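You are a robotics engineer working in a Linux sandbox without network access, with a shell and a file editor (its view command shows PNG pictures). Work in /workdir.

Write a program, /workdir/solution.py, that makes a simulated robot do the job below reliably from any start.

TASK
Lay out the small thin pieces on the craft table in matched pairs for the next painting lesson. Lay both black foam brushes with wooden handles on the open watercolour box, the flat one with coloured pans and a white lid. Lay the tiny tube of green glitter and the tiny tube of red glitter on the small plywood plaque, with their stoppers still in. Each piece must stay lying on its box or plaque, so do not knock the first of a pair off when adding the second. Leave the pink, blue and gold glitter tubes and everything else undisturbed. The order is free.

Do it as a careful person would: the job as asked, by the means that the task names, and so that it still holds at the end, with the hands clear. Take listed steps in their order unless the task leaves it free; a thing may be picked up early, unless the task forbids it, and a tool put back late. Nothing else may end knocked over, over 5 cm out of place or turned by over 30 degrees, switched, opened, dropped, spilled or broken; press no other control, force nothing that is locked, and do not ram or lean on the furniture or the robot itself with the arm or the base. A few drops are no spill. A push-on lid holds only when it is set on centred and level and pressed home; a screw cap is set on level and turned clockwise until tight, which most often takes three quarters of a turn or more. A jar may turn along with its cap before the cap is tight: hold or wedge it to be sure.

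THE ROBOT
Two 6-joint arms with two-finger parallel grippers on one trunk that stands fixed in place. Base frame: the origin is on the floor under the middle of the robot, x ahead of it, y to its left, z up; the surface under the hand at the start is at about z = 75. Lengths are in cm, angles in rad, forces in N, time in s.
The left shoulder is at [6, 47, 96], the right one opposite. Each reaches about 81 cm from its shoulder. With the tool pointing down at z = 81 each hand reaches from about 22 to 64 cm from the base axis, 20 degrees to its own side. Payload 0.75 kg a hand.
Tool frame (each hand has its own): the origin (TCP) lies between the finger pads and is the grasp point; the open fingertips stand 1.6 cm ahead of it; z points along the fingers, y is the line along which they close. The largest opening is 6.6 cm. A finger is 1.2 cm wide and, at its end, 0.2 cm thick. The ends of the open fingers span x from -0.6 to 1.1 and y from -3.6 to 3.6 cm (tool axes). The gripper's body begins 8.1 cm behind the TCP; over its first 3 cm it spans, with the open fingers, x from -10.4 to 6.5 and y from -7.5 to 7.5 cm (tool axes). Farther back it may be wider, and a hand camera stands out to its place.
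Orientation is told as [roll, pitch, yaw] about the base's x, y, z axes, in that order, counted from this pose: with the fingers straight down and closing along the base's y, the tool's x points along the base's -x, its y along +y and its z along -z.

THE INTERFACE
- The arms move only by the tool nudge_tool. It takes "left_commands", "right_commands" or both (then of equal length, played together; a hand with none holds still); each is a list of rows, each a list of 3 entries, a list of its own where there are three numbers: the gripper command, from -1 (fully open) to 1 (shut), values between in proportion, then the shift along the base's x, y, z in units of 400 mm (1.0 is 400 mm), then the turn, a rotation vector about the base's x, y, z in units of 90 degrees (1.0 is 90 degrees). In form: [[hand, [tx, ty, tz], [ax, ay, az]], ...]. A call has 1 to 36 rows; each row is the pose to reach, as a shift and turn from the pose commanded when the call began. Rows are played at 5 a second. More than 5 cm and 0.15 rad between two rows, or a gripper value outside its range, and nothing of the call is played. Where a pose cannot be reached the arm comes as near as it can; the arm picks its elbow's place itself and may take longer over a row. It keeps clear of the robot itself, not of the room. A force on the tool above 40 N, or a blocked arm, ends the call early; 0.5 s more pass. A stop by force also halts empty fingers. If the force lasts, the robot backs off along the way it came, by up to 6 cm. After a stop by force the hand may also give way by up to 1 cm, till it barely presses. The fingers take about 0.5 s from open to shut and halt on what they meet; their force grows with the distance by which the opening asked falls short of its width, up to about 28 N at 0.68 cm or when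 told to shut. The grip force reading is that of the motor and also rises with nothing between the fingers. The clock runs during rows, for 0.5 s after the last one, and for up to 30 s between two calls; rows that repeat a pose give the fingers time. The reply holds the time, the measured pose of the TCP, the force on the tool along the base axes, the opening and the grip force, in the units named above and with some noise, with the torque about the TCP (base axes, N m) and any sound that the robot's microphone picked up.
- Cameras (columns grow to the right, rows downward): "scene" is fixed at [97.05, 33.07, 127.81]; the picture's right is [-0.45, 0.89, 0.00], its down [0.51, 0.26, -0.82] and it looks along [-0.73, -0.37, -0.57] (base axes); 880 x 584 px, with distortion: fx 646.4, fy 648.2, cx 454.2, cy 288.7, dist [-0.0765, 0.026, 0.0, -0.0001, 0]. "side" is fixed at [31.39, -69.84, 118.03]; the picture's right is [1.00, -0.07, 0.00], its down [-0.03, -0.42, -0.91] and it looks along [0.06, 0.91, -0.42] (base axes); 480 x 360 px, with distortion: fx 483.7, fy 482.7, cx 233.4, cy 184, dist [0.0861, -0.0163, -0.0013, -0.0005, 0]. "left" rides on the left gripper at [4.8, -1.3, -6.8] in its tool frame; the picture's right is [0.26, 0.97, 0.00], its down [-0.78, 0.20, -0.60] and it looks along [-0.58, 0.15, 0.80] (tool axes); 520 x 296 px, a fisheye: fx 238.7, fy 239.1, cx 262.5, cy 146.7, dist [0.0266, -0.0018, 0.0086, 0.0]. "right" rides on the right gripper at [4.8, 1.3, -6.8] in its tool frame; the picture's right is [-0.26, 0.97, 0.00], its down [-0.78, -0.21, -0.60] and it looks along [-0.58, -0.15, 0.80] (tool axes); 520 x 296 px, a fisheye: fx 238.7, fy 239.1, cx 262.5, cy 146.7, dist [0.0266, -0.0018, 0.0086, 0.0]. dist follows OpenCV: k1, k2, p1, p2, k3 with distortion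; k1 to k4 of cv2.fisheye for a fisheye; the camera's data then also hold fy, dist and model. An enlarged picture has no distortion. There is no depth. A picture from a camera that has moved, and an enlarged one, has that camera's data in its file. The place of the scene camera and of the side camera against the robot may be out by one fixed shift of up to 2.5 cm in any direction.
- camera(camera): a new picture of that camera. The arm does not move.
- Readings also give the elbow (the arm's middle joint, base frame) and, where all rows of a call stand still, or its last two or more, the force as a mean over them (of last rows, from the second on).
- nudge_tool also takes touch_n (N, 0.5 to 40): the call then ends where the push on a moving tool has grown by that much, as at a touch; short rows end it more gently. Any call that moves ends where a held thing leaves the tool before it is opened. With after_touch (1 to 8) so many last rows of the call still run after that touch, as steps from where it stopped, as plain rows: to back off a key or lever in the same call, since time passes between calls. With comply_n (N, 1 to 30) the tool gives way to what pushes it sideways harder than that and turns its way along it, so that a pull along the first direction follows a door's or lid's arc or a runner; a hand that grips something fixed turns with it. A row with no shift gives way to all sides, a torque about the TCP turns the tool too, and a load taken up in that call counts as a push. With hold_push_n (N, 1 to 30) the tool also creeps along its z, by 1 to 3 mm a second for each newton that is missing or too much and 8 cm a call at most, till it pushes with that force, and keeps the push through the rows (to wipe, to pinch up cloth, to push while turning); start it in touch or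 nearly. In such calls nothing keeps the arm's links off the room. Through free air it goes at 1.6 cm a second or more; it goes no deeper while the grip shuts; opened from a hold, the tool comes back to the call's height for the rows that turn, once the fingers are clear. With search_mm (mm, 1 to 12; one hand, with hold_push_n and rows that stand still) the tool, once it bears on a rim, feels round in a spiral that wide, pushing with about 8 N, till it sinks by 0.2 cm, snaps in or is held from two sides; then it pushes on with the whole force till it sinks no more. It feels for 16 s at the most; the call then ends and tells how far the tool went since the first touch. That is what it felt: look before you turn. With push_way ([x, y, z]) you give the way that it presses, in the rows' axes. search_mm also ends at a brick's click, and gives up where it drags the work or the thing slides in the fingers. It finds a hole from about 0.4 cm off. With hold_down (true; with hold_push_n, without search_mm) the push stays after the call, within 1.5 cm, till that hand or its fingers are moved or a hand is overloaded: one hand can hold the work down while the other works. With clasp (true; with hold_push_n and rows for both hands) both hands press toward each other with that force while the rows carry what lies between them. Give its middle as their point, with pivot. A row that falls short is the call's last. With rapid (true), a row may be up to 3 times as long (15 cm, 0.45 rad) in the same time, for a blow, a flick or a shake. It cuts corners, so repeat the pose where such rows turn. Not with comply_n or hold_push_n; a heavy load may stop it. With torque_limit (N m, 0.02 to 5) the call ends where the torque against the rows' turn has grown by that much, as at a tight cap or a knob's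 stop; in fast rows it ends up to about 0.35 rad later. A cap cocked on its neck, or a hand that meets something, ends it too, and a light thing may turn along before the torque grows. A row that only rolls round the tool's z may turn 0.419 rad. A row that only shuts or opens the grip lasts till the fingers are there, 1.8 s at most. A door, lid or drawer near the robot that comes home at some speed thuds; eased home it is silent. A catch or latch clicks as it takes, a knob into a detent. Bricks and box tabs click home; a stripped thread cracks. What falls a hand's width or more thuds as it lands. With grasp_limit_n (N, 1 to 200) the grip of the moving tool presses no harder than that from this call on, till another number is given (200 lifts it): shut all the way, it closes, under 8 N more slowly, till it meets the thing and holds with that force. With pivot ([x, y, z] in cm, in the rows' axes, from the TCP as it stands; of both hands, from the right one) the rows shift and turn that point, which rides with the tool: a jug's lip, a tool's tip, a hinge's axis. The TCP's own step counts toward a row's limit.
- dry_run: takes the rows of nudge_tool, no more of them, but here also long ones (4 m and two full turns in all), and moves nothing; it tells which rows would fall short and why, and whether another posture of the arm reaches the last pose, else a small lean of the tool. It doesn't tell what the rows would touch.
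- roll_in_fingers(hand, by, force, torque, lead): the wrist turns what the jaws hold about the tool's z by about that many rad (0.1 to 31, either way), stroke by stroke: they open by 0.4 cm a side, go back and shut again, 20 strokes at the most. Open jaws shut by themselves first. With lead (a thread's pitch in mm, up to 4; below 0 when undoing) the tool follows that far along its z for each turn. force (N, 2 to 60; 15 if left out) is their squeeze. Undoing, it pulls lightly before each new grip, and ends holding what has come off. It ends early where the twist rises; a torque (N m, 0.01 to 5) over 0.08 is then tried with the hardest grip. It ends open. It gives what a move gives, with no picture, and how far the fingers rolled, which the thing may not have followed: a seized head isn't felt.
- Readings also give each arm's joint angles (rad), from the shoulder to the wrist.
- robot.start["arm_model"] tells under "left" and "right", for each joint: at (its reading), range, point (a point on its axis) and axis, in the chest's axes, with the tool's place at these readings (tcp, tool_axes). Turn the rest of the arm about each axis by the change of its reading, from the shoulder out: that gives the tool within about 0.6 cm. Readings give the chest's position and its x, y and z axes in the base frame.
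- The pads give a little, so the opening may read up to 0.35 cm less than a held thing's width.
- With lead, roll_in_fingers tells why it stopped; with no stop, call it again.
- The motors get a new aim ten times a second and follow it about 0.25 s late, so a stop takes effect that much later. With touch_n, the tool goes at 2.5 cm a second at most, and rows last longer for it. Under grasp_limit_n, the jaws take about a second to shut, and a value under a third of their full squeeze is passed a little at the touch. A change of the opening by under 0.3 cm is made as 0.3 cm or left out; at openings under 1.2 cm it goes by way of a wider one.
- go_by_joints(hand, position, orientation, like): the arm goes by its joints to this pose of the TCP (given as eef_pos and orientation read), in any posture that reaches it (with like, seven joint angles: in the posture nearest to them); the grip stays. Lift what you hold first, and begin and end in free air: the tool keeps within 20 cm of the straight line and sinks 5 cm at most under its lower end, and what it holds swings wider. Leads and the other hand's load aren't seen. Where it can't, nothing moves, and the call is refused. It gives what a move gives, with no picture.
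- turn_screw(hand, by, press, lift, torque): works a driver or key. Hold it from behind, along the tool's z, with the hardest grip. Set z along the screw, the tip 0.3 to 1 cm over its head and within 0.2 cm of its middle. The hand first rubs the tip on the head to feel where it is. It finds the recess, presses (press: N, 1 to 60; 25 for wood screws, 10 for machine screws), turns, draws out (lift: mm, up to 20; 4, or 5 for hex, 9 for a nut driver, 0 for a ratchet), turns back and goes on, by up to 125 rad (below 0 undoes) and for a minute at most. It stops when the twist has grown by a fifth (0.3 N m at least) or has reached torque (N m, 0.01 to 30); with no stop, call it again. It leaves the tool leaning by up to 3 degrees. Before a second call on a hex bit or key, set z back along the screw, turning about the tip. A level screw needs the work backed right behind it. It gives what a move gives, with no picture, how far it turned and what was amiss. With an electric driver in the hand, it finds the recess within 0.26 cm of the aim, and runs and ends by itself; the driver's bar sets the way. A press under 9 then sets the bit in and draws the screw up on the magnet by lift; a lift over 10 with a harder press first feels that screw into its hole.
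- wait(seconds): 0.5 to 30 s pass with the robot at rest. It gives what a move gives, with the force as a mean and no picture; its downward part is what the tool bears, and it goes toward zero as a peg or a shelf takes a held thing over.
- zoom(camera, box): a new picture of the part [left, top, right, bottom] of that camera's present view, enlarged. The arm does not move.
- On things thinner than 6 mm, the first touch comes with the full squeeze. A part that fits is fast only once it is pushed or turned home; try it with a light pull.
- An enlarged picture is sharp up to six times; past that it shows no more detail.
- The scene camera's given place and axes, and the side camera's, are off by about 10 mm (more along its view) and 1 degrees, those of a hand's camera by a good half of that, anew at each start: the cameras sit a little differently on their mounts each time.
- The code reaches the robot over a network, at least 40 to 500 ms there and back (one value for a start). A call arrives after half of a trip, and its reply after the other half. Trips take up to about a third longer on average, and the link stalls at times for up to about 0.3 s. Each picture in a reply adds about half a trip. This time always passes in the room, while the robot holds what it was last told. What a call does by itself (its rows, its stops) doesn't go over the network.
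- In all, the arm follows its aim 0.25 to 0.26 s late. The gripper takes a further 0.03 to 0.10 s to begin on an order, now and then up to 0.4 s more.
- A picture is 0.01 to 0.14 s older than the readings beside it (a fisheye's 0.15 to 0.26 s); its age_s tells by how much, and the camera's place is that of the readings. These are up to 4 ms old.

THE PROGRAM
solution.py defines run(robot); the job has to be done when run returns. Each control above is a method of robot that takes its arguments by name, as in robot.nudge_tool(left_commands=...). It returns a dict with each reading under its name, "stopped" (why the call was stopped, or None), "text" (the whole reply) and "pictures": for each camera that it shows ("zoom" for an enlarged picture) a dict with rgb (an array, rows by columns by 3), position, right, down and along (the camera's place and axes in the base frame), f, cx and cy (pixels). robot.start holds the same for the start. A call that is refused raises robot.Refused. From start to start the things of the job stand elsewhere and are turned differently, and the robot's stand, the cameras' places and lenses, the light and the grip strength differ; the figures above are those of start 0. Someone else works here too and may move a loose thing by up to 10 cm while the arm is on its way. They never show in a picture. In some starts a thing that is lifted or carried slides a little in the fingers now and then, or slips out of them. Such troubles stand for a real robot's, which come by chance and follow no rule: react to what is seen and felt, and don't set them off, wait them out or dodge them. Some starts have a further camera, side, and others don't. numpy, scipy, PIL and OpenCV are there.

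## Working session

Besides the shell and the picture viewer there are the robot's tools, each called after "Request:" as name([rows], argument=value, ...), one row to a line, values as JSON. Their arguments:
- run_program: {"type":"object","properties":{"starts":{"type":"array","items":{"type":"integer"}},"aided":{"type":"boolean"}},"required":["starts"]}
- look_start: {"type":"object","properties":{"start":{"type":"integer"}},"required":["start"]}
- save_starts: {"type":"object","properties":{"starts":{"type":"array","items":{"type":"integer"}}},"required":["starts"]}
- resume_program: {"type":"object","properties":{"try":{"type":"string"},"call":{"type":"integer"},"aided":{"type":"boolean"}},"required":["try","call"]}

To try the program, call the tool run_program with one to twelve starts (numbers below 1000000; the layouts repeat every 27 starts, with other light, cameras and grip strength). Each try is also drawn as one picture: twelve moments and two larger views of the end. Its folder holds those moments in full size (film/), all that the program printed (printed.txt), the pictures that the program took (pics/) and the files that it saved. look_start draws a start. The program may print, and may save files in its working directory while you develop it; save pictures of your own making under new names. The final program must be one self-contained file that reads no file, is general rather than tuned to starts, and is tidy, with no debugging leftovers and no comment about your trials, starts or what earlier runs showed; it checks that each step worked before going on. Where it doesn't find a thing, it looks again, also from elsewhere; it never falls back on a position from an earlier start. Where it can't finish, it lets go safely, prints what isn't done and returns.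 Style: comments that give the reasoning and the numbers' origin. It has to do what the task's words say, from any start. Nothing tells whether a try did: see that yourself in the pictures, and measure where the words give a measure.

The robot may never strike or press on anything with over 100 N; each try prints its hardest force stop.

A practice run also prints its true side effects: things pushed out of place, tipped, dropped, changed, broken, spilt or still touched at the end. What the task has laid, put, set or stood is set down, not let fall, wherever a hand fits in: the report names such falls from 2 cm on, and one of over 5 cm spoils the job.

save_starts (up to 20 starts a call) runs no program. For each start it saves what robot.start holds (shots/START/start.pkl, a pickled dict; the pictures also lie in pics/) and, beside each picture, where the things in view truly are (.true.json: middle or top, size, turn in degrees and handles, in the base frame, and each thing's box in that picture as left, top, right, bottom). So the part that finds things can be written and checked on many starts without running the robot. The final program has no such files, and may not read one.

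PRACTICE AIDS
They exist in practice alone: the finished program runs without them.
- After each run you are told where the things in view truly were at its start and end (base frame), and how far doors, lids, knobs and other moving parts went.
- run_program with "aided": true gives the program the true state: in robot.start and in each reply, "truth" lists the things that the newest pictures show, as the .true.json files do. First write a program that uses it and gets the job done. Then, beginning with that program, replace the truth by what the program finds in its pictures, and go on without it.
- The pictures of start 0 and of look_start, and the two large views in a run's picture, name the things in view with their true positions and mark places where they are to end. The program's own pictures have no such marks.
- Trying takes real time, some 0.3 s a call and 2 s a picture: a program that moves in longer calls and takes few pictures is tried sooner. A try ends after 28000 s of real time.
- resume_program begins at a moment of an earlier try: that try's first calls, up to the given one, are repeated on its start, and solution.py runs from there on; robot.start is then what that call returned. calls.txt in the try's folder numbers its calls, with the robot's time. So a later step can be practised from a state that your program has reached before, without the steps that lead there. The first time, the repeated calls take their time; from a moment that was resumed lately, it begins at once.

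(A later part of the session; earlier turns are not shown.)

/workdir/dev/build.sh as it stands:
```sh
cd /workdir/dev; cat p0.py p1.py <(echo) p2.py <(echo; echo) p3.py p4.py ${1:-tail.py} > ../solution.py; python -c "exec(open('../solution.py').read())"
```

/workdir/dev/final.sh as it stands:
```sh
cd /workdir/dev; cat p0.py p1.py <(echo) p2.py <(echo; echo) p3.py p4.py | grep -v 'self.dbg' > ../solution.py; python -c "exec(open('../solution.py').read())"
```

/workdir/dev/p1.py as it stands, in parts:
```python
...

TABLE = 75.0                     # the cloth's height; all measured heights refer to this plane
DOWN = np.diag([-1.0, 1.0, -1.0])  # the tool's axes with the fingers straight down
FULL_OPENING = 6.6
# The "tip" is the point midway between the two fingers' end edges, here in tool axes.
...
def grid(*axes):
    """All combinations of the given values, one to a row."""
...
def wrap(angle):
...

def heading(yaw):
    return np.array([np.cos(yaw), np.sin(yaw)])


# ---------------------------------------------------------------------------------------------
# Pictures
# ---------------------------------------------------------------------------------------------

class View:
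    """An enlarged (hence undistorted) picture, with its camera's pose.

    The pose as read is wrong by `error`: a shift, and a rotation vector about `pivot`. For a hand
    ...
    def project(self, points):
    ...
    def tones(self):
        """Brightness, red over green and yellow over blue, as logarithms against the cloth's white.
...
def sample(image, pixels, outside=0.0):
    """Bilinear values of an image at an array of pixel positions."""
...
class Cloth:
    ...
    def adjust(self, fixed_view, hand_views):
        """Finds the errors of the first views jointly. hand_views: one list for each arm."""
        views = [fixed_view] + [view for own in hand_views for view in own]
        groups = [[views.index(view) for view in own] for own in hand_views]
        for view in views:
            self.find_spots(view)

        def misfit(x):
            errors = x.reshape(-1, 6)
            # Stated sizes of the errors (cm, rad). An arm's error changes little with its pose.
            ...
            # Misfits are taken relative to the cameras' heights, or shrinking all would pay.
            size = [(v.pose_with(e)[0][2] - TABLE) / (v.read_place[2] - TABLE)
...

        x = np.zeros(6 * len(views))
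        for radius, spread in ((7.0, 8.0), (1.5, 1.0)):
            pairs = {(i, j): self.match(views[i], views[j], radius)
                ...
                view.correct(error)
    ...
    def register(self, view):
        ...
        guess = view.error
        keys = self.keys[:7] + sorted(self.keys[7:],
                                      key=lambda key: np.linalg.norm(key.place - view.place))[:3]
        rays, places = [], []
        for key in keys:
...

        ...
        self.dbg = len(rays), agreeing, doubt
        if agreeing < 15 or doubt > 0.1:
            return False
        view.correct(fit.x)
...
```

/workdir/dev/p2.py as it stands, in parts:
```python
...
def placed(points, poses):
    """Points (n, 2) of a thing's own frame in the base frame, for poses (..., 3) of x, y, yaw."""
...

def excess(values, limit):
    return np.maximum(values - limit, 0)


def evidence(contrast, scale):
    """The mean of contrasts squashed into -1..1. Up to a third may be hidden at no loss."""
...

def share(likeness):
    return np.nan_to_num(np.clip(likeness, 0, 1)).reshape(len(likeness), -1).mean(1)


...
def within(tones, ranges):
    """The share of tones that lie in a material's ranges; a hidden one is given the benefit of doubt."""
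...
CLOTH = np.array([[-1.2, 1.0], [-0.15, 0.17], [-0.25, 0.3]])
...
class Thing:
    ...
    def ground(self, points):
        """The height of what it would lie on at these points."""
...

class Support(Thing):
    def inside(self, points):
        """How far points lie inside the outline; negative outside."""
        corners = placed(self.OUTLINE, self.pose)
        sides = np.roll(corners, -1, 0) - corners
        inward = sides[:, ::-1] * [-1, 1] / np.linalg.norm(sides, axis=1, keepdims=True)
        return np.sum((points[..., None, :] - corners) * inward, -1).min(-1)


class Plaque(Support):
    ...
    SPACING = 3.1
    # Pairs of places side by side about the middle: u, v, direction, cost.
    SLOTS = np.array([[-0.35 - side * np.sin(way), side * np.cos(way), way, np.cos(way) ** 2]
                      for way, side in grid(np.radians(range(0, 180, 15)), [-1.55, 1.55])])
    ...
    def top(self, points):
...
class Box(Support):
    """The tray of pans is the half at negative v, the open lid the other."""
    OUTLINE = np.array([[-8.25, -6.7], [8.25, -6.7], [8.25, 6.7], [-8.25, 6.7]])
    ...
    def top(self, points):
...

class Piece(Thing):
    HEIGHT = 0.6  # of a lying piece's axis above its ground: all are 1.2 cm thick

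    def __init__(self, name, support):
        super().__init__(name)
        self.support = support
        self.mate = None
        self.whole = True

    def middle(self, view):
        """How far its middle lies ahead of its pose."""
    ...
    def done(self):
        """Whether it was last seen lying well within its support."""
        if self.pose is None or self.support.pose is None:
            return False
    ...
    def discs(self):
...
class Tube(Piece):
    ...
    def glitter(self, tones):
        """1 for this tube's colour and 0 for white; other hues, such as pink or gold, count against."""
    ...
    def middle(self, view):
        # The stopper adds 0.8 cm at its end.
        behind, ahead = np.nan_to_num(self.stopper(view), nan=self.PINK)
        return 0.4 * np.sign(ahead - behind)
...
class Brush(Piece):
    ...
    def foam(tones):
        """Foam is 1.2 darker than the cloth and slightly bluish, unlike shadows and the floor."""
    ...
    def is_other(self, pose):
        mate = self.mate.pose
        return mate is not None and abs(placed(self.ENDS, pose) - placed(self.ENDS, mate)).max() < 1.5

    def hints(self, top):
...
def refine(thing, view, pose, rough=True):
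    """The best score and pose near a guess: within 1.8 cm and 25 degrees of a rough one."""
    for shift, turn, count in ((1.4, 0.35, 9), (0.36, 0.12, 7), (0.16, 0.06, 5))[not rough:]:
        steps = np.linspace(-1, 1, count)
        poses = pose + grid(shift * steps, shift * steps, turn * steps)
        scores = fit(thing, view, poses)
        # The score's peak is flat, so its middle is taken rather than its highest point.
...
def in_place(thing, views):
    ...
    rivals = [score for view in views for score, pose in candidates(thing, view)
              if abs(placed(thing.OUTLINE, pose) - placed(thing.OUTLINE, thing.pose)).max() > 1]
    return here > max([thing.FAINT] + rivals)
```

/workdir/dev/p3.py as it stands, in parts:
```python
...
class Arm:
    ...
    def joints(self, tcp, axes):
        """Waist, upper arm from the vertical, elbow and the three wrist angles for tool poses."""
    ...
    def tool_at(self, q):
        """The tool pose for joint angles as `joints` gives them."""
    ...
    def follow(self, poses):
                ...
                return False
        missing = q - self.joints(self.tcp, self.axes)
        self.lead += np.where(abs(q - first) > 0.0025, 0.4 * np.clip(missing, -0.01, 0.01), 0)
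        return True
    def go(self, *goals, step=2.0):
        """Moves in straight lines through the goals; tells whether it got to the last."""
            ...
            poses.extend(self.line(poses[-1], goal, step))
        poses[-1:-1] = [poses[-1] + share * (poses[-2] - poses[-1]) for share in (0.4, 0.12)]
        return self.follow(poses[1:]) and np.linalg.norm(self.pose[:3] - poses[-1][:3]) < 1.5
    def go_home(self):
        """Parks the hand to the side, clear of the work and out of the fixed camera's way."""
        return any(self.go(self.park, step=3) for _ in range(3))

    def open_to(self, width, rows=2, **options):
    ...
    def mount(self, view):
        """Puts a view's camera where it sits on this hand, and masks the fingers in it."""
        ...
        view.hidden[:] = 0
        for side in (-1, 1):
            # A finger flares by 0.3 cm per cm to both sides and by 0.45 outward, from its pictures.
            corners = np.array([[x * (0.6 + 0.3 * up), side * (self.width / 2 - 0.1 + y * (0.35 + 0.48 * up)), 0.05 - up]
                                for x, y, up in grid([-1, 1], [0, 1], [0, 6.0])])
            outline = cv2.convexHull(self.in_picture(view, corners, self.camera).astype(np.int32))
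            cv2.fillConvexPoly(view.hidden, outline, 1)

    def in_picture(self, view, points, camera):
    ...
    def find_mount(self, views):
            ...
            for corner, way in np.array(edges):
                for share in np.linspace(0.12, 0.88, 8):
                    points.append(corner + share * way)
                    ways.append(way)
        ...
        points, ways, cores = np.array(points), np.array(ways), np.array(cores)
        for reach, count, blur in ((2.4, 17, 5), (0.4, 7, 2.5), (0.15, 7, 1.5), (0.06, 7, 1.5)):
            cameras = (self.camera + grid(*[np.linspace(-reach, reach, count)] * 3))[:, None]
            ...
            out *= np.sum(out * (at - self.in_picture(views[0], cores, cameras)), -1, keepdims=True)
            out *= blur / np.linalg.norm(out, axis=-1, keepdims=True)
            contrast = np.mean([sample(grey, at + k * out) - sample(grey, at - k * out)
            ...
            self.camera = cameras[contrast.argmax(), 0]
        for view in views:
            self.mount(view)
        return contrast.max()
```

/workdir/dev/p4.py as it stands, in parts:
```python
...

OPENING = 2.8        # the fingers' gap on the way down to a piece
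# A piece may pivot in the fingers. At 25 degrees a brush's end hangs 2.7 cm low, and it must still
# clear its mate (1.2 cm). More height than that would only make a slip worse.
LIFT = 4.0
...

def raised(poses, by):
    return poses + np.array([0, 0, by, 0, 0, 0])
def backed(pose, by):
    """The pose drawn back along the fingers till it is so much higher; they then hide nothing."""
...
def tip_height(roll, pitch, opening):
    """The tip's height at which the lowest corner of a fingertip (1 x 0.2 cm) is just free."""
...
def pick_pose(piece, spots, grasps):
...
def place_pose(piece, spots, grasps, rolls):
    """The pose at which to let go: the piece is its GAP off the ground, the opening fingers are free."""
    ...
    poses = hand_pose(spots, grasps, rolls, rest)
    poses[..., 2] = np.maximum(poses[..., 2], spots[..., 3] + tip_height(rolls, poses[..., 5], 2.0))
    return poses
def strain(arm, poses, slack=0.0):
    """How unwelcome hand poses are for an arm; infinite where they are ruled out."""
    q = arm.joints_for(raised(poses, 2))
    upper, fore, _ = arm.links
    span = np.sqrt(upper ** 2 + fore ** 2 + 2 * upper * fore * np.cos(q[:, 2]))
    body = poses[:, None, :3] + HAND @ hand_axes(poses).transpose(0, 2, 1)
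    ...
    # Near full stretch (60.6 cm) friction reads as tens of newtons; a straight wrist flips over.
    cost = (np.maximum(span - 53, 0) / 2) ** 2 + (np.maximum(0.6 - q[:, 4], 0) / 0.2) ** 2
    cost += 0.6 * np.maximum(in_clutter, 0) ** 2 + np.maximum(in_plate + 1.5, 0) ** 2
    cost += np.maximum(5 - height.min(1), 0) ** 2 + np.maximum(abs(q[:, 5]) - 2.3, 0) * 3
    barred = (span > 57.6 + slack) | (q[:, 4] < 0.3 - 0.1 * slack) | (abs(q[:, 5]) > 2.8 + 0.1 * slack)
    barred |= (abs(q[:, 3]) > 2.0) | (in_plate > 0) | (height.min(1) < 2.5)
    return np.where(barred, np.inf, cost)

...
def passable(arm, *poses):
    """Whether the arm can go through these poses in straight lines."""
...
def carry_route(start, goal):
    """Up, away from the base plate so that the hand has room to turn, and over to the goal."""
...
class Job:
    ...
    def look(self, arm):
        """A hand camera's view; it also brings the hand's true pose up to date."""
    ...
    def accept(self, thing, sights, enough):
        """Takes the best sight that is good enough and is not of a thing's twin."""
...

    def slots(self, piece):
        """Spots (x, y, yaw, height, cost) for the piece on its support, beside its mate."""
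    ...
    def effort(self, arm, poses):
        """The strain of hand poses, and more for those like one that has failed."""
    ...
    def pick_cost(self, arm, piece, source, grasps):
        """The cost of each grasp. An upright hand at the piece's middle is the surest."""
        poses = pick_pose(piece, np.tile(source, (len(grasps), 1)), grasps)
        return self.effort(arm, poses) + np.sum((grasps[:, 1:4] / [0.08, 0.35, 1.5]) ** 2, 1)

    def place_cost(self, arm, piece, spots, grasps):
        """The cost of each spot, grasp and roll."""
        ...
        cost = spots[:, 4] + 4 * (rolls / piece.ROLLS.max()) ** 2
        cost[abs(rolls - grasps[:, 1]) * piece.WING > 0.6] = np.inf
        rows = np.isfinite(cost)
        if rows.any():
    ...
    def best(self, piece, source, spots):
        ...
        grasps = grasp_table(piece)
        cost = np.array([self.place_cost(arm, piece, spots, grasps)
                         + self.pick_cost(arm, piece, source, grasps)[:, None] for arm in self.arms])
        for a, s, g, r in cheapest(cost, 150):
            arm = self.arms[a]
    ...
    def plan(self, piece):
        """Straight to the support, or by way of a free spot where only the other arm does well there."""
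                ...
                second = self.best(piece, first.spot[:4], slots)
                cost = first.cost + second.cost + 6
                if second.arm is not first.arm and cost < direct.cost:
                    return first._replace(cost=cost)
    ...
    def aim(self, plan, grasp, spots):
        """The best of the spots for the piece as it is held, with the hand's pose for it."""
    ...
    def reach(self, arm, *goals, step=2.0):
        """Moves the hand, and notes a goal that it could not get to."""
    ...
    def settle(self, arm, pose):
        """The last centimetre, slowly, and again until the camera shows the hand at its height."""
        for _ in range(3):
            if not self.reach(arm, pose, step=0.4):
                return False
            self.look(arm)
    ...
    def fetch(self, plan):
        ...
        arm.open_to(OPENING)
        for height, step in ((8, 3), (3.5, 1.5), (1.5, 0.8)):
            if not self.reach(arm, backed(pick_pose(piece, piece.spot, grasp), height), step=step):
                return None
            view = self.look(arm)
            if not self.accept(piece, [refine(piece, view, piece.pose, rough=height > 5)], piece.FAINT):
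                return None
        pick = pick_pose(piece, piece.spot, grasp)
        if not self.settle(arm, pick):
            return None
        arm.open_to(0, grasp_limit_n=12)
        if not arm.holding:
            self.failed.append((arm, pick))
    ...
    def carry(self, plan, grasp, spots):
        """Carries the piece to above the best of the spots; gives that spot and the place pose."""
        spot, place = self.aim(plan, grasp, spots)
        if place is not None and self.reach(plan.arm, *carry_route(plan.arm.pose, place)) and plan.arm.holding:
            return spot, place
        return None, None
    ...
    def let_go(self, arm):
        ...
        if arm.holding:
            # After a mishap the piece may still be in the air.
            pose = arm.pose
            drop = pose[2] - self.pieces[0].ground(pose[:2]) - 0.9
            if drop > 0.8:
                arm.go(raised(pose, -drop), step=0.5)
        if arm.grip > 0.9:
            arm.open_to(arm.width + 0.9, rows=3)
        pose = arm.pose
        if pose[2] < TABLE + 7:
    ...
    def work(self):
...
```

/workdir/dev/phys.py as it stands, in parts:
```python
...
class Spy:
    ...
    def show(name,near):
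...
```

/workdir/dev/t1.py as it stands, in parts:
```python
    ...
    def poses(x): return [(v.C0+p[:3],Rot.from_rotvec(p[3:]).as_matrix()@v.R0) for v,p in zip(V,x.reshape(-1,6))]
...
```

View /workdir/runs/016_start151/film.png

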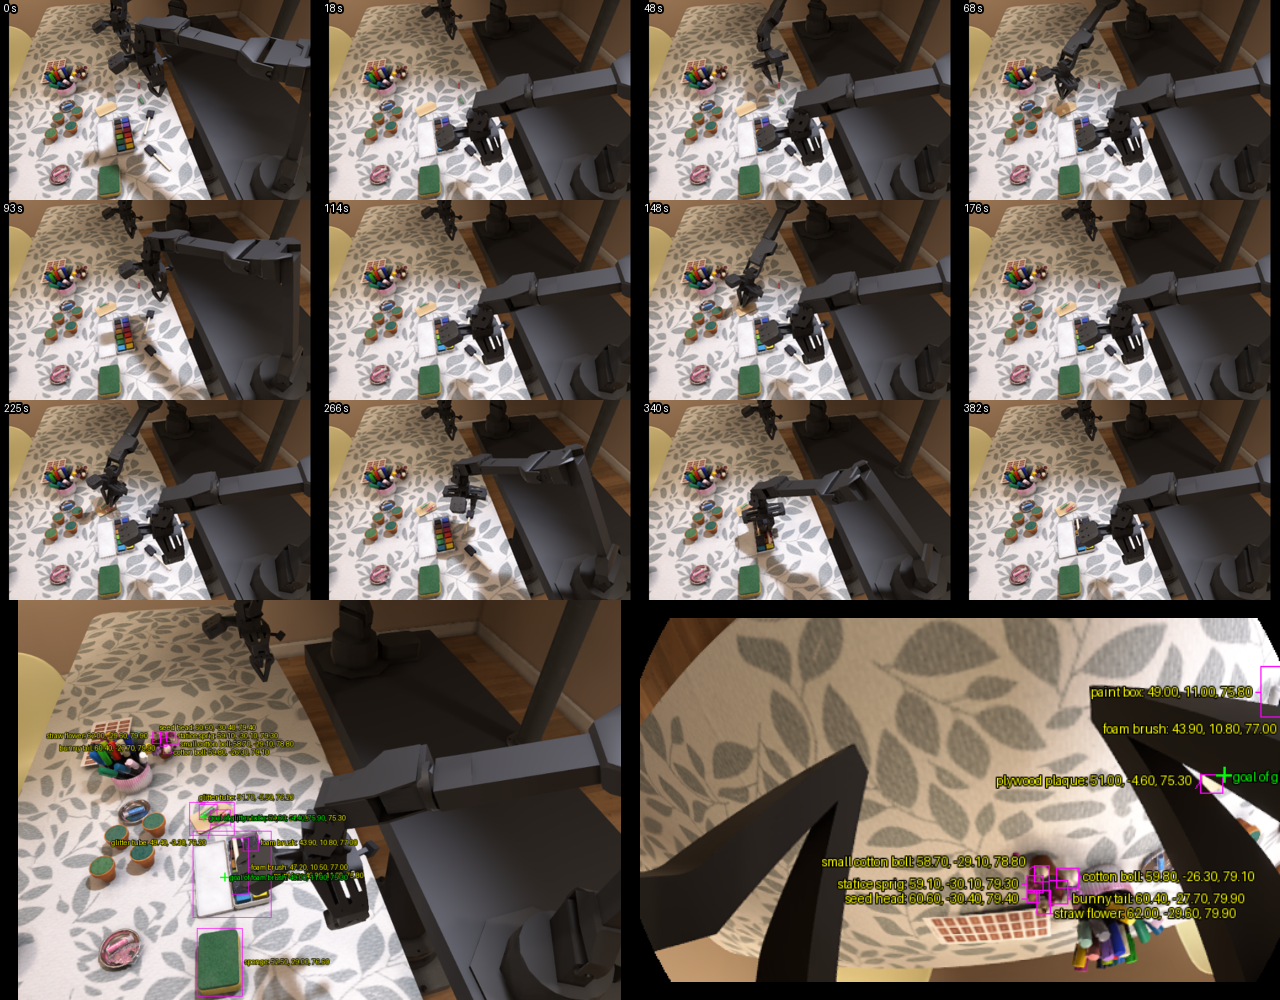

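```bash
cd /workdir/dev; python - <<'E'
def sub(f,a,b):
    s=open(f).read(); assert s.count(a)==1,(f,a,s.count(a)); open(f,'w').write(s.replace(a,b))
sub('p4.py','''    def slots(self, piece):''','''    def finger_room(self, piece, points):
        """The widest opening that the piece's neighbours leave to fingers at these points."""
        free = np.full(len(points), np.inf)
        for other in self.pieces:
            if other is not piece and other.pose is not None:
                centres, radii = other.discs()
                free = np.minimum(free, (cdist(points, centres) - radii).min(1))
        for support in self.supports:
            if support.pose is not None:
                outside = -support.inside(points)
                free = np.minimum(free, np.where(outside > 0, outside, np.inf))
        return 2 * (free - 0.8)  # a finger is 0.8 cm thick at the height of a neighbour's top

    def slots(self, piece):''')
sub('p4.py','''        return self.effort(arm, poses) + np.sum((grasps[:, 1:4] / [0.08, 0.35, 1.5]) ** 2, 1)
''','''        cramped = excess(-self.finger_room(piece, poses[:, :2]), -OPENING)
        offset = np.sum((grasps[:, 1:4] / [0.08, 0.35, 1.5]) ** 2, 1)
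        return self.effort(arm, poses) + offset + 2 * cramped
''')
sub('p4.py','''        pick = pick_pose(piece, piece.spot, grasp)
        if not self.settle(arm, pick):''','''        pick = pick_pose(piece, piece.spot, grasp)
        room = self.finger_room(piece, pick[None, :2])[0]
        if room < OPENING:
            arm.open_to(max(room, NARROW))
        if not self.settle(arm, pick):''')
sub('p4.py','''OPENING = 2.8        # the fingers' gap on the way down to a piece
''','''OPENING = 2.8  # the fingers' gap on the way down to a piece
NARROW = 2.0   # the least gap that will do: a tube, and twice the hand's sideways error on each side
''')
sub('p4.py','''            arm.open_to(arm.width + 0.9, rows=3)
''','''            # The piece first comes to rest in a narrow gap, which keeps a tube from rolling off.
            for width in arm.width + np.array([0.45, 0.9]):
                arm.open_to(width, rows=3)
''')
sub('p4.py',"tip_height(rolls, poses[..., 5], 2.0)","tip_height(rolls, poses[..., 5], NARROW)")
E
bash build.sh; bash final.sh; awk 'length>100{print FILENAME":"FNR": "length}' p1.py p2.py p3.py p4.py | wc -l; awk 'length>100{print FILENAME":"FNR": "$0}' p1.py p2.py p3.py p4.py; python -m pyflakes ../solution.py 2>&1 | head
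```

```text
40
p1.py:73:         behind = warp[2, 0] * np.arange(len(ys)) + warp[2, 1] * np.arange(len(xs))[:, None] + warp[2, 2] < 0
p2.py:33:     """The share of tones that lie in a material's ranges; a hidden one is given the benefit of doubt."""
p2.py:115:         """Plywood is 0.35 yellower than the cloth; a shadow is a little yellower too, but darker."""
p2.py:151:     PANS = np.array([[-6.2, -1.8, -0.64, -0.61], [-3.72, -1.8, -0.55, 0.03], [-1.24, -1.8, -0.29, 0.6],
p2.py:236:         """1 for this tube's colour and 0 for white; other hues, such as pink or gold, count against."""
p2.py:238:         return along - 0.7 * abs(tones[..., 1:] @ (self.colour[::-1] * [-1, 1])) / (self.colour @ self.colour)
p2.py:253:         """How much pinker than its flanks the tube is beyond each end of the glitter; NaN if hidden."""
p2.py:269:     DISCS = np.array([[u, 0, 1.4] for u in (-5.2, -4.2, -3.2)] + [[u, 0, 0.45] for u in np.linspace(-1.5, 6, 11)])
p2.py:280:         return -np.maximum(light, -1.6) - 2 * excess(abs(red), 0.1) - 2 * excess(abs(yellow + 0.1), 0.15)
p2.py:290:         return mate is not None and abs(placed(self.ENDS, pose) - placed(self.ENDS, mate)).max() < 1.5
p2.py:299:         edges = np.stack([foam[..., 2] - foam[..., :2].mean(-1), foam[..., 4] - foam[..., 5:].mean(-1)], -1)
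p2.py:370:     """Whether a partly hidden thing still shows at its pose, and better there than anywhere else."""
p3.py:131:             count = int(max(np.linalg.norm(p1 - p0) / 4, Rot.from_matrix(r1 @ r0.T).magnitude() / 0.125))
p3.py:133:         aims = [self.tool_at(aim) for aim in aims[1:] + aims[-1:]]  # the last twice, to come to rest
p3.py:176:             corners = np.array([[x * (0.6 + 0.3 * up), side * (self.width / 2 - 0.1 + y * (0.35 + 0.48 * up)), 0.05 - up]
p3.py:205:             out = (self.in_picture(views[0], points + 0.01 * ways, cameras) - at)[..., ::-1] * [1, -1]
p4.py:8: NARROW = 2.0   # the least gap that will do: a tube, and twice the hand's sideways error on each side
p4.py:37:     grasps = grid([0, np.pi], np.radians([0, -10, 10]), np.radians(range(-40, 41, 8)), piece.GRIPS, [0])
p4.py:39:     grasps[:, 4] = (piece.HEIGHT - tip_height(roll, pitch, OPENING)) / (np.cos(roll) * np.cos(pitch))
p4.py:63:     """The pose at which to let go: the piece is its GAP off the ground, the opening fingers are free."""
p4.py:66:     poses[..., 2] = np.maximum(poses[..., 2], spots[..., 3] + tip_height(rolls, poses[..., 5], NARROW))
p4.py:86:     barred = (span > 57.6 + slack) | (q[:, 4] < 0.3 - 0.1 * slack) | (abs(q[:, 5]) > 2.8 + 0.1 * slack)
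p4.py:117:     # Where each hand stops (x, distance from the middle) to look: first, and if that was not enough.
p4.py:242:         spots = np.column_stack([placed(support.SLOTS, support.pose), support.SLOTS[:, 2] + support.pose[2]])
p4.py:246:             spots = np.vstack([spots, np.column_stack([placed(beside, mate.pose), np.full(6, mate.pose[2])])])
p4.py:247:             cost = np.append(cost + 1, 0.4 * abs(beside[:, 0])) + 10 * np.sin(spots[:, 2] - mate.pose[2]) ** 2
p4.py:250:         rim = np.minimum(support.inside(spots[:, :2]) - 1.2, support.inside(placed(piece.ENDS, spots)).min(1))
p4.py:251:         cost = cost + support.cost(spots[:, :2]) + 3 * excess(-room, -1.5) ** 2 + 20 * excess(-rim, -0.4) ** 2
p4.py:263:         """Spots on the bare cloth midway between the arms, where one can leave a piece for the other."""
p4.py:271:         bare = np.max([within(sample(view.tones, view.project(points), np.nan), CLOTH) for view in self.views], 0)
p4.py:302:             cost[rows] += self.effort(arm, place_pose(piece, spots[rows], grasps[rows], rolls[rows]))
p4.py:309:                          + self.pick_cost(arm, piece, source, grasps)[:, None] for arm in self.arms])
p4.py:314:             if passable(arm, arm.park, backed(pick, 8), pick, *carry_route(pick, place), backed(place, 8), arm.park):
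p4.py:319:         """Straight to the support, or by way of a free spot where only the other arm does well there."""
p4.py:332:         """The tubes go first: they can roll, and every later survey shows whether they have stayed."""
p4.py:335:                      if piece.pose is not None and piece.support.pose is not None and not piece.done]
p4.py:346:         change = np.linalg.norm(spots[:, :2] - plan.spot[:2], axis=1) + 3 * abs(wrap(spots[:, 2] - plan.spot[2]))
p4.py:380:             if not self.accept(piece, [refine(piece, view, piece.pose, rough=height > 5)], piece.FAINT):
p4.py:400:         if place is not None and self.reach(plan.arm, *carry_route(plan.arm.pose, place)) and plan.arm.holding:
p4.py:428:         """Lowers the held piece onto its support; failing that, onto a free spot or where it was."""
python3.13: No module named pyflakes
```

```bash
cd /workdir/dev; mkdir -p bak; cp p?.py bak/; python - <<'E'
def sub(f,a,b):
    s=open(f).read(); assert s.count(a)==1,(f,a,s.count(a)); open(f,'w').write(s.replace(a,b))
sub('p1.py','''        behind = warp[2, 0] * np.arange(len(ys)) + warp[2, 1] * np.arange(len(xs))[:, None] + warp[2, 2] < 0
        top[behind] = outside
''','''        rows, columns = np.ogrid[:len(xs), :len(ys)]
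        top[warp[2, 0] * columns + warp[2, 1] * rows + warp[2, 2] < 0] = outside  # behind the lens
''')
sub('p1.py','''def heading(yaw):
    return np.array([np.cos(yaw), np.sin(yaw)])
''','''def heading(yaw):
    return np.array([np.cos(yaw), np.sin(yaw)])


def excess(values, limit):
    return np.maximum(values - limit, 0)


def shortfall(values, limit):
    return np.maximum(limit - values, 0)
''')
sub('p1.py','''TABLE = 75.0                     # the cloth's height; all measured heights refer to this plane
DOWN = np.diag([-1.0, 1.0, -1.0])  # the tool's axes with the fingers straight down
''','''TABLE = 75.0  # the cloth's height; all measured heights refer to this plane
DOWN = np.diag([-1.0, 1.0, -1.0])  # the tool's axes with the fingers straight down
''')
sub('p1.py','''        keys = self.keys[:7] + sorted(self.keys[7:],
                                      key=lambda key: np.linalg.norm(key.place - view.place))[:3]
''','''        # The seven first views cover the whole table; of the later ones the nearest are used.
        later = sorted(self.keys[7:], key=lambda key: np.linalg.norm(key.place - view.place))
        keys = self.keys[:7] + later[:3]
''')
sub('p1.py','''        x = np.zeros(6 * len(views))
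''','''        # Matches are first sought as far apart as the stated errors allow, then closely.
        x = np.zeros(6 * len(views))
''')
sub('p1.py','''        """Finds the errors of the first views jointly. hand_views: one list for each arm."""''','''        """Finds the first views' errors jointly; tells whether all could be tied in.

        hand_views holds one list for each arm.
        """''')
sub('p1.py','''        if agreeing < 15 or doubt > 0.1:
''','''        if agreeing < 15 or doubt > 0.1:  # over a millimetre: the last correction is the better one
''')
# ---- p2
sub('p2.py','''def excess(values, limit):
    return np.maximum(values - limit, 0)


''','')
sub('p2.py','''"""The share of tones that lie in a material's ranges; a hidden one is given the benefit of doubt."""''','''"""The share of tones in a material's ranges; a hidden one gets the benefit of the doubt."""''')
sub('p2.py','''def share(likeness):
''','''def share(likeness):
    """The mean of likenesses from 0 to 1, for each pose; what is hidden counts as 0."""
''')
sub('p2.py','''"""Plywood is 0.35 yellower than the cloth; a shadow is a little yellower too, but darker."""''','''"""Plywood is 0.35 yellower than the cloth; a shadow is a little too, but is darker."""''')
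sub('p2.py','''    PANS = np.array([[-6.2, -1.8, -0.64, -0.61], [-3.72, -1.8, -0.55, 0.03], [-1.24, -1.8, -0.29, 0.6],
                     [1.24, -1.8, 0.28, 0.58], [-6.2, -4.9, 0.09, 1.1], [-3.72, -4.9, 0.44, 0.88],
                     [-1.24, -4.9, 0.92, 0.48], [1.24, -4.9, 0.74, 0.15], [3.72, -4.9, 0.3, -0.46],
                     [6.2, -4.9, -0.22, -0.7]])
''','''    PANS = np.array([[-6.2, -1.8, -0.64, -0.61], [-3.72, -1.8, -0.55, 0.03],
                     [-1.24, -1.8, -0.29, 0.6], [1.24, -1.8, 0.28, 0.58],
                     [-6.2, -4.9, 0.09, 1.1], [-3.72, -4.9, 0.44, 0.88],
                     [-1.24, -4.9, 0.92, 0.48], [1.24, -4.9, 0.74, 0.15],
                     [3.72, -4.9, 0.3, -0.46], [6.2, -4.9, -0.22, -0.7]])
''')
sub('p2.py','''        """1 for this tube's colour and 0 for white; other hues, such as pink or gold, count against."""
        along = tones[..., 1:] @ self.colour / (self.colour @ self.colour)
        return along - 0.7 * abs(tones[..., 1:] @ (self.colour[::-1] * [-1, 1])) / (self.colour @ self.colour)
''','''        """1 for this tube's colour, 0 for white; other hues, as pink or gold, count against."""
        along = tones[..., 1:] @ self.colour
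        across = tones[..., 1:] @ (self.colour[::-1] * [-1, 1])
        return (along - 0.7 * abs(across)) / (self.colour @ self.colour)
''')
sub('p2.py','''"""How much pinker than its flanks the tube is beyond each end of the glitter; NaN if hidden."""''','''"""How much pinker than its flanks the tube is beyond each end of the glitter."""''')
sub('p2.py','''        # The stopper adds 0.8 cm at its end.
''','''        # The stopper adds 0.8 cm at its end. If one end is hidden, the other one decides.
''')
sub('p2.py','''    DISCS = np.array([[u, 0, 1.4] for u in (-5.2, -4.2, -3.2)] + [[u, 0, 0.45] for u in np.linspace(-1.5, 6, 11)])
''','''    DISCS = np.array([[u, 0, 1.4] for u in (-5.2, -4.2, -3.2)]
                     + [[u, 0, 0.45] for u in np.linspace(-1.5, 6, 11)])
''')
sub('p2.py','''        return -np.maximum(light, -1.6) - 2 * excess(abs(red), 0.1) - 2 * excess(abs(yellow + 0.1), 0.15)
''','''        tint = excess(abs(red), 0.1) + excess(abs(yellow + 0.1), 0.15)
        return -np.maximum(light, -1.6) - 2 * tint
''')
sub('p2.py','''        mate = self.mate.pose
        return mate is not None and abs(placed(self.ENDS, pose) - placed(self.ENDS, mate)).max() < 1.5
''','''        return self.mate.pose is not None and shift(self.ENDS, pose, self.mate.pose) < 1.5
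''')
sub('p2.py','''def evidence(contrast, scale):''','''def shift(points, pose, other):
    """How far a thing's points move, at most, from one pose to the other."""
    return abs(placed(points, pose) - placed(points, other)).max()


def evidence(contrast, scale):''')
sub('p2.py','''              if abs(placed(thing.OUTLINE, pose) - placed(thing.OUTLINE, thing.pose)).max() > 1]''','''              if shift(thing.OUTLINE, pose, thing.pose) > 1]''')
sub('p2.py','''    for shift, turn, count in ((1.4, 0.35, 9), (0.36, 0.12, 7), (0.16, 0.06, 5))[not rough:]:
        steps = np.linspace(-1, 1, count)
        poses = pose + grid(shift * steps, shift * steps, turn * steps)
''','''    for reach, turn, count in ((1.4, 0.35, 9), (0.36, 0.12, 7), (0.16, 0.06, 5))[not rough:]:
        steps = np.linspace(-1, 1, count)
        poses = pose + grid(reach * steps, reach * steps, turn * steps)
''')
sub('p2.py','''        edges = np.stack([foam[..., 2] - foam[..., :2].mean(-1), foam[..., 4] - foam[..., 5:].mean(-1)], -1)
''','''        edges = np.stack([foam[..., 2] - foam[..., :2].mean(-1),
                          foam[..., 4] - foam[..., 5:].mean(-1)], -1)
''')
sub('p2.py','''"""Whether a partly hidden thing still shows at its pose, and better there than anywhere else."""''','''"""Whether a partly hidden support still shows at its pose, and better than anywhere else."""''')
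sub('p2.py','''class Support(Thing):
''','''class Support(Thing):
    """What pieces are laid on. Each kind has

    SLOTS: places for a piece (u, v, direction, cost), in pairs that lie side by side;
    SPACING: the distance between a pair, which leaves room for a finger;
    top(points) and cost(points): its surface's height, and how unwelcome a piece is there.
    """

''')
sub('p2.py','''    # Pairs of places side by side about the middle: u, v, direction, cost.
''','''    # Tubes that lie across the plaque have more room to roll than those that lie along it.
''')
sub('p2.py','''    """The tray of pans is the half at negative v, the open lid the other."""''','''    """The tray of pans is the half at negative v. The open lid, the other half, is a last resort."""'''.replace("The open lid, the other half, is a last resort.","The open lid is only a last resort."))
sub('p2.py','''class Piece(Thing):
    HEIGHT''','''class Piece(Thing):
    """What is to be laid out. Each kind has

    DISCS (u, v, radius) that cover it, and its two ENDS;
    GRIPS: where along u it may be held, best first;
    WING: its flat part's half width, by which it hangs lower when the hand rolls;
    ROLLS: the hand's rolls at which it may be let go without rolling away;
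    GAP: how far above its ground it is let go.
    """
    HEIGHT''')
sub('p2.py','''        """Whether it was last seen lying well within its support."""
''','''        """Whether it was last seen on its support, with its middle well inside the edge."""
''')
# ---- p3
sub('p3.py','''            count = int(max(np.linalg.norm(p1 - p0) / 4, Rot.from_matrix(r1 @ r0.T).magnitude() / 0.125))
''','''            turn = Rot.from_matrix(r1 @ r0.T).magnitude()
            count = int(max(np.linalg.norm(p1 - p0) / 4, turn / 0.125))
''')
sub('p3.py','''        aims = [self.tool_at(aim) for aim in aims[1:] + aims[-1:]]  # the last twice, to come to rest
''','''        # The last aim is given twice, so that the arm comes to rest.
        aims = [self.tool_at(aim) for aim in aims[1:] + aims[-1:]]
''')
sub('p3.py','''        missing = q - self.joints(self.tcp, self.axes)
''','''        # Part of what a moved joint still lacks is added to its later aims.
        missing = q - self.joints(self.tcp, self.axes)
''')
sub('p3.py','''        poses[-1:-1] = [''','''        # Two shorter steps at the end keep the soft joints from overshooting.
        poses[-1:-1] = [''')
sub('p3.py','''        for side in (-1, 1):
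            # A finger flares by 0.3 cm per cm to both sides and by 0.45 outward, from its pictures.
            corners = np.array([[x * (0.6 + 0.3 * up), side * (self.width / 2 - 0.1 + y * (0.35 + 0.48 * up)), 0.05 - up]
                                for x, y, up in grid([-1, 1], [0, 1], [0, 6.0])])
            outline = cv2.convexHull(self.in_picture(view, corners, self.camera).astype(np.int32))
            cv2.fillConvexPoly(view.hidden, outline, 1)
''','''        # A finger flares by 0.3 cm per cm to both sides and by 0.48 outward, as its pictures show.
        x, y, up = grid([-1, 1], [0, 1], [0, 6.0]).T
        out = self.width / 2 - 0.1 + y * (0.35 + 0.48 * up)
        for side in (-1, 1):
            corners = np.column_stack([x * (0.6 + 0.3 * up), side * out, 0.05 - up])
            outline = cv2.convexHull(self.in_picture(view, corners, self.camera).astype(np.int32))
            cv2.fillConvexPoly(view.hidden, outline, 1)
''')
sub('p3.py','''            out = (self.in_picture(views[0], points + 0.01 * ways, cameras) - at)[..., ::-1] * [1, -1]
''','''            along = self.in_picture(views[0], points + 0.01 * ways, cameras) - at
            out = along[..., ::-1] * [1, -1]
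''')
sub('p3.py','''        for view in views:
            self.mount(view)
        return contrast.max()
''','''        for view in views:
            self.mount(view)
''')
s=open('p3.py').read()
s=s.replace("for reach, count, blur in","for reach, count, pixels in").replace("out *= blur /","out *= pixels /")
s=s.replace("for share in np.linspace(0.12, 0.88, 8):\n                    points.append(corner + share * way)","for part in np.linspace(0.12, 0.88, 8):\n                    points.append(corner + part * way)")
s=s.replace("poses[-1] + share * (poses[-2] - poses[-1]) for share in","poses[-1] + part * (poses[-2] - poses[-1]) for part in")
s=s.replace("        for reach, count, pixels in","        # From coarse to fine: the place from which the outline has the most contrast across it.\n        for reach, count, pixels in")
s=s.replace("        return any(self.go(self.park, step=3) for _ in range(3))","        for _ in range(3):\n            if self.go(self.park, step=3):\n                return")
s=s.replace('''"""Parks the hand to the side, clear of the work and out of the fixed camera's way."""''','''"""Parks the hand to the side, clear of the work."""''')
open('p3.py','w').write(s)
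# ---- p4
sub('p4.py','''NARROW = 2.0   # the least gap that will do: a tube, and twice the hand's sideways error on each side
''','''NARROW = 2.0   # the least that will do: a tube, and twice the hand's sideways error on each side
''')
sub('p4.py','''    grasps = grid([0, np.pi], np.radians([0, -10, 10]), np.radians(range(-40, 41, 8)), piece.GRIPS, [0])
    roll, pitch = grasps[:, 1], grasps[:, 2]
    grasps[:, 4] = (piece.HEIGHT - tip_height(roll, pitch, OPENING)) / (np.cos(roll) * np.cos(pitch))
    return grasps
''','''    grasps = grid([0, np.pi], np.radians([0, -10, 10]), np.radians(range(-40, 41, 8)), piece.GRIPS)
    roll, pitch = grasps[:, 1], grasps[:, 2]
    depth = (piece.HEIGHT - tip_height(roll, pitch, OPENING)) / (np.cos(roll) * np.cos(pitch))
    return np.column_stack([grasps, depth])
''')
sub('p4.py','''    """The pose at which to let go: the piece is its GAP off the ground, the opening fingers are free."""''','''    """The pose for letting go: the piece is its GAP off the ground, and the fingers can open."""''')
sub('p4.py','''    poses[..., 2] = np.maximum(poses[..., 2], spots[..., 3] + tip_height(rolls, poses[..., 5], NARROW))
''','''    lowest = spots[..., 3] + tip_height(rolls, poses[..., 5], NARROW)
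    poses[..., 2] = np.maximum(poses[..., 2], lowest)
''')
sub('p4.py','''    cost = (np.maximum(span - 53, 0) / 2) ** 2 + (np.maximum(0.6 - q[:, 4], 0) / 0.2) ** 2
    cost += 0.6 * np.maximum(in_clutter, 0) ** 2 + np.maximum(in_plate + 1.5, 0) ** 2
    cost += np.maximum(5 - height.min(1), 0) ** 2 + np.maximum(abs(q[:, 5]) - 2.3, 0) * 3
    barred = (span > 57.6 + slack) | (q[:, 4] < 0.3 - 0.1 * slack) | (abs(q[:, 5]) > 2.8 + 0.1 * slack)
    barred |= (abs(q[:, 3]) > 2.0) | (in_plate > 0) | (height.min(1) < 2.5)
''','''    bend, twist = q[:, 4], abs(q[:, 5])
    cost = (excess(span, 53) / 2) ** 2 + (shortfall(bend, 0.6) / 0.2) ** 2 + 3 * excess(twist, 2.3)
    cost += 0.6 * excess(in_clutter, 0) ** 2 + excess(in_plate, -1.5) ** 2
    cost += shortfall(height.min(1), 5) ** 2
    barred = (span > 57.6 + slack) | (bend < 0.3 - 0.1 * slack) | (twist > 2.8 + 0.1 * slack)
    barred |= (abs(q[:, 3]) > 2.0) | (in_plate > 0) | (height.min(1) < 2.5)
''')
sub('p4.py','''    """How unwelcome hand poses are for an arm; infinite where they are ruled out."""''','''    """How unwelcome hand poses are for an arm; infinite where they are ruled out.

    Here and in all other costs, 1 is about as bad as a hand that leans by 20 degrees.
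    """''')
sub('p4.py','''    # Where each hand stops (x, distance from the middle) to look: first, and if that was not enough.
''','''    # Where each hand stops to look (x, distance from the middle): first, and if more is needed.
''')
sub('p4.py','''        spots = np.column_stack([placed(support.SLOTS, support.pose), support.SLOTS[:, 2] + support.pose[2]])
        cost = support.SLOTS[:, 3]
        if mate.done:
            beside = grid([0, -1.3, 1.3], [-support.SPACING, support.SPACING])
            spots = np.vstack([spots, np.column_stack([placed(beside, mate.pose), np.full(6, mate.pose[2])])])
            cost = np.append(cost + 1, 0.4 * abs(beside[:, 0])) + 10 * np.sin(spots[:, 2] - mate.pose[2]) ** 2
''','''        spots, cost = poses_on(support.SLOTS, support.pose), support.SLOTS[:, 3]
        if mate.done:
            beside = grid([0, -1.3, 1.3], [-support.SPACING, support.SPACING], [0])
            spots = np.vstack([spots, poses_on(beside, mate.pose)])
            askew = np.sin(spots[:, 2] - mate.pose[2])
            cost = np.append(cost + 1, 0.4 * abs(beside[:, 0])) + 10 * askew ** 2
''')
sub('p4.py','''def raised(poses, by):''','''def poses_on(own, pose):
    """Poses (u, v, direction) of a thing's own frame in the base frame."""
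    return np.column_stack([placed(own, pose), own[:, 2] + pose[2]])


def raised(poses, by):''')
sub('p4.py','''        rim = np.minimum(support.inside(spots[:, :2]) - 1.2, support.inside(placed(piece.ENDS, spots)).min(1))
        cost = cost + support.cost(spots[:, :2]) + 3 * excess(-room, -1.5) ** 2 + 20 * excess(-rim, -0.4) ** 2
''','''        # The ends have to stay within the edge, and the middle by twice the piece's half width.
        ends = support.inside(placed(piece.ENDS, spots)).min(1)
        rim = np.minimum(support.inside(spots[:, :2]) - 1.2, ends)
        cost = cost + support.cost(spots[:, :2])
        cost += 3 * shortfall(room, 1.5) ** 2 + 20 * shortfall(rim, 0.4) ** 2
''')
sub('p4.py','''and the middle by twice the piece's half width.''','''and the middle by the piece's thickness.''')
sub('p4.py','''"""Spots on the bare cloth midway between the arms, where one can leave a piece for the other."""''','''"""Spots on the bare cloth between the arms, where one can leave a piece for the other."""''')
sub('p4.py','''        bare = np.max([within(sample(view.tones, view.project(points), np.nan), CLOTH) for view in self.views], 0)
        cost = (abs(spots[:, 0] - 33) + abs(spots[:, 1])) / 4 + excess(-room, -3) ** 2
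''','''        bare = np.max([within(sample(view.tones, view.project(points), np.nan), CLOTH)
                       for view in self.views], 0)
        cost = (abs(spots[:, 0] - 33) + abs(spots[:, 1])) / 4 + shortfall(room, 3) ** 2
''')
sub('p4.py','''excess(-self.finger_room(piece, poses[:, :2]), -OPENING)''','''shortfall(self.finger_room(piece, poses[:, :2]), OPENING)''')
sub('p4.py','''            cost[rows] += self.effort(arm, place_pose(piece, spots[rows], grasps[rows], rolls[rows]))
''','''            poses = place_pose(piece, spots[rows], grasps[rows], rolls[rows])
            cost[rows] += self.effort(arm, poses)
''')
sub('p4.py','''        cost[abs(rolls - grasps[:, 1]) * piece.WING > 0.6] = np.inf
''','''        cost[abs(rolls - grasps[:, 1]) * piece.WING > 0.6] = np.inf  # it would land on its edge
''')
sub('p4.py','''        cost = np.array([self.place_cost(arm, piece, spots, grasps)
                         + self.pick_cost(arm, piece, source, grasps)[:, None] for arm in self.arms])
''','''        cost = np.array([self.pick_cost(arm, piece, source, grasps)[:, None]
                         + self.place_cost(arm, piece, spots, grasps) for arm in self.arms])
''')
sub('p4.py','''            if passable(arm, arm.park, backed(pick, 8), pick, *carry_route(pick, place), backed(place, 8), arm.park):
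''','''            route = [backed(pick, 8), pick, *carry_route(pick, place), backed(place, 8)]
            if passable(arm, arm.park, *route, arm.park):
''')
sub('p4.py','''"""Straight to the support, or by way of a free spot where only the other arm does well there."""''','''"""Straight to the support, or to a free spot if only the other arm does well there."""''')
sub('p4.py','''                cost = first.cost + second.cost + 6
''','''                cost = first.cost + second.cost + 6  # a second grip is a risk of its own
''')
sub('p4.py','''        """The tubes go first: they can roll, and every later survey shows whether they have stayed."""
        for pair in (self.pieces[:2], self.pieces[2:]):
            plans = [self.plan(piece) for piece in pair
                     if piece.pose is not None and piece.support.pose is not None and not piece.done]
''','''        """The tubes go first: they can roll, and every later survey shows whether they stayed."""
        for pair in (self.pieces[:2], self.pieces[2:]):
            plans = [self.plan(piece) for piece in pair if not piece.done
                     and piece.pose is not None and piece.support.pose is not None]
''')
sub('p4.py','''        change = np.linalg.norm(spots[:, :2] - plan.spot[:2], axis=1) + 3 * abs(wrap(spots[:, 2] - plan.spot[2]))
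''','''        change = np.linalg.norm(spots[:, :2] - plan.spot[:2], axis=1)
        change += 3 * abs(wrap(spots[:, 2] - plan.spot[2]))
''')
sub('p4.py','''        for height, step in ((8, 3), (3.5, 1.5), (1.5, 0.8)):
            if not self.reach(arm, backed(pick_pose(piece, piece.spot, grasp), height), step=step):
                return None
            view = self.look(arm)
            if not self.accept(piece, [refine(piece, view, piece.pose, rough=height > 5)], piece.FAINT):
                return None
''','''        # Each look on the way down shows that the piece is still there, and where more exactly.
        for height, step in ((8, 3), (3.5, 1.5), (1.5, 0.8)):
            if not self.reach(arm, backed(pick_pose(piece, piece.spot, grasp), height), step=step):
                return None
            view = self.look(arm)
            sight = refine(piece, view, piece.pose, rough=height > 5)
            if not self.accept(piece, [sight], piece.FAINT):
                return None
''')
sub('p4.py','''        arm.open_to(0, grasp_limit_n=12)
''','''        arm.open_to(0, grasp_limit_n=12)  # ample for a few grams, and easy on a thin tube
''')
sub('p4.py','''        spot, place = self.aim(plan, grasp, spots)
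        if place is not None and self.reach(plan.arm, *carry_route(plan.arm.pose, place)) and plan.arm.holding:
''','''        arm = plan.arm
        spot, place = self.aim(plan, grasp, spots)
        if place is not None and self.reach(arm, *carry_route(arm.pose, place)) and arm.holding:
''')
sub('p4.py','''"""Lowers the held piece onto its support; failing that, onto a free spot or where it was."""''','''"""Lowers the held piece onto its support, or else onto a free spot or where it was."""''')
sub('p4.py','''            # After a mishap the piece may still be in the air.
            pose = arm.pose
            drop = pose[2] - self.pieces[0].ground(pose[:2]) - 0.9
''','''            # After a mishap the piece may still be in the air; it is let go at a tip height of 0.9.
            pose = arm.pose
            drop = pose[2] - self.pieces[0].ground(pose[:2]) - 0.9
''')
E
bash final.sh; awk 'length>100{print FILENAME":"FNR": "$0}' ../solution.py; wc -l ../solution.py; bash build.sh; python plantest.py 0 2>&1 | tail -30 | cut -c1-150
```

```text
1402 ../solution.py
0  rR5 gR2 sL4 fL3 4s
1  rR6 gR2 fL1 sL1 4s
2  gR4 cl2.7 rR2 sL4 fL6 5s
3  gR4 cl3.7 rR2 fL5 sL3 5s
4  rR5 gR2 sL7 fL5 6s
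5  gR5 rR2 sL7 fL6 6s
6  rR4 gR1 sL5 fL4 5s
7  rR4 gR2 sL5 fR5 5s
8  gR4 rR2 sL1 fL2 5s
9  rR3 gR2 sL3 fR5 5s
10  rR3 gR2 cl2.7 fL1 sL1 5s
11  rR3 gR2 cl2.7 fL10 sL9 8s
12  gR3 rR2 fR7 sL12 RELAY sR5 7s
13  rR2 gR1 fL1 sL1 5s
14  gR3 rR2 fL10 sL7 7s
15  rR4 gR2 fL3 sL3 5s
16  rR8 gR2 fL1 sL0 5s
17  gR4 rR2 fR5 sL9 RELAY sR3 7s
18  rR4 gR2 cl2.7 sL5 fL4 4s
19  gR4 rR2 sL8 fR4 6s
20  rR3 gR2 sL4 fL2 4s
21  gR4 rR2 fR5 sL7 5s
22  rR3 gR1 sL3 fR11 RELAY fL3 7s
23  gR4 rR2 sL7 fL6 6s
24  rR0 gR0 sL1 fR7 4s
25  rR4 gR2 sL15 fL9 7s
26  rR4 gR2 sL2 fL2 5s
```

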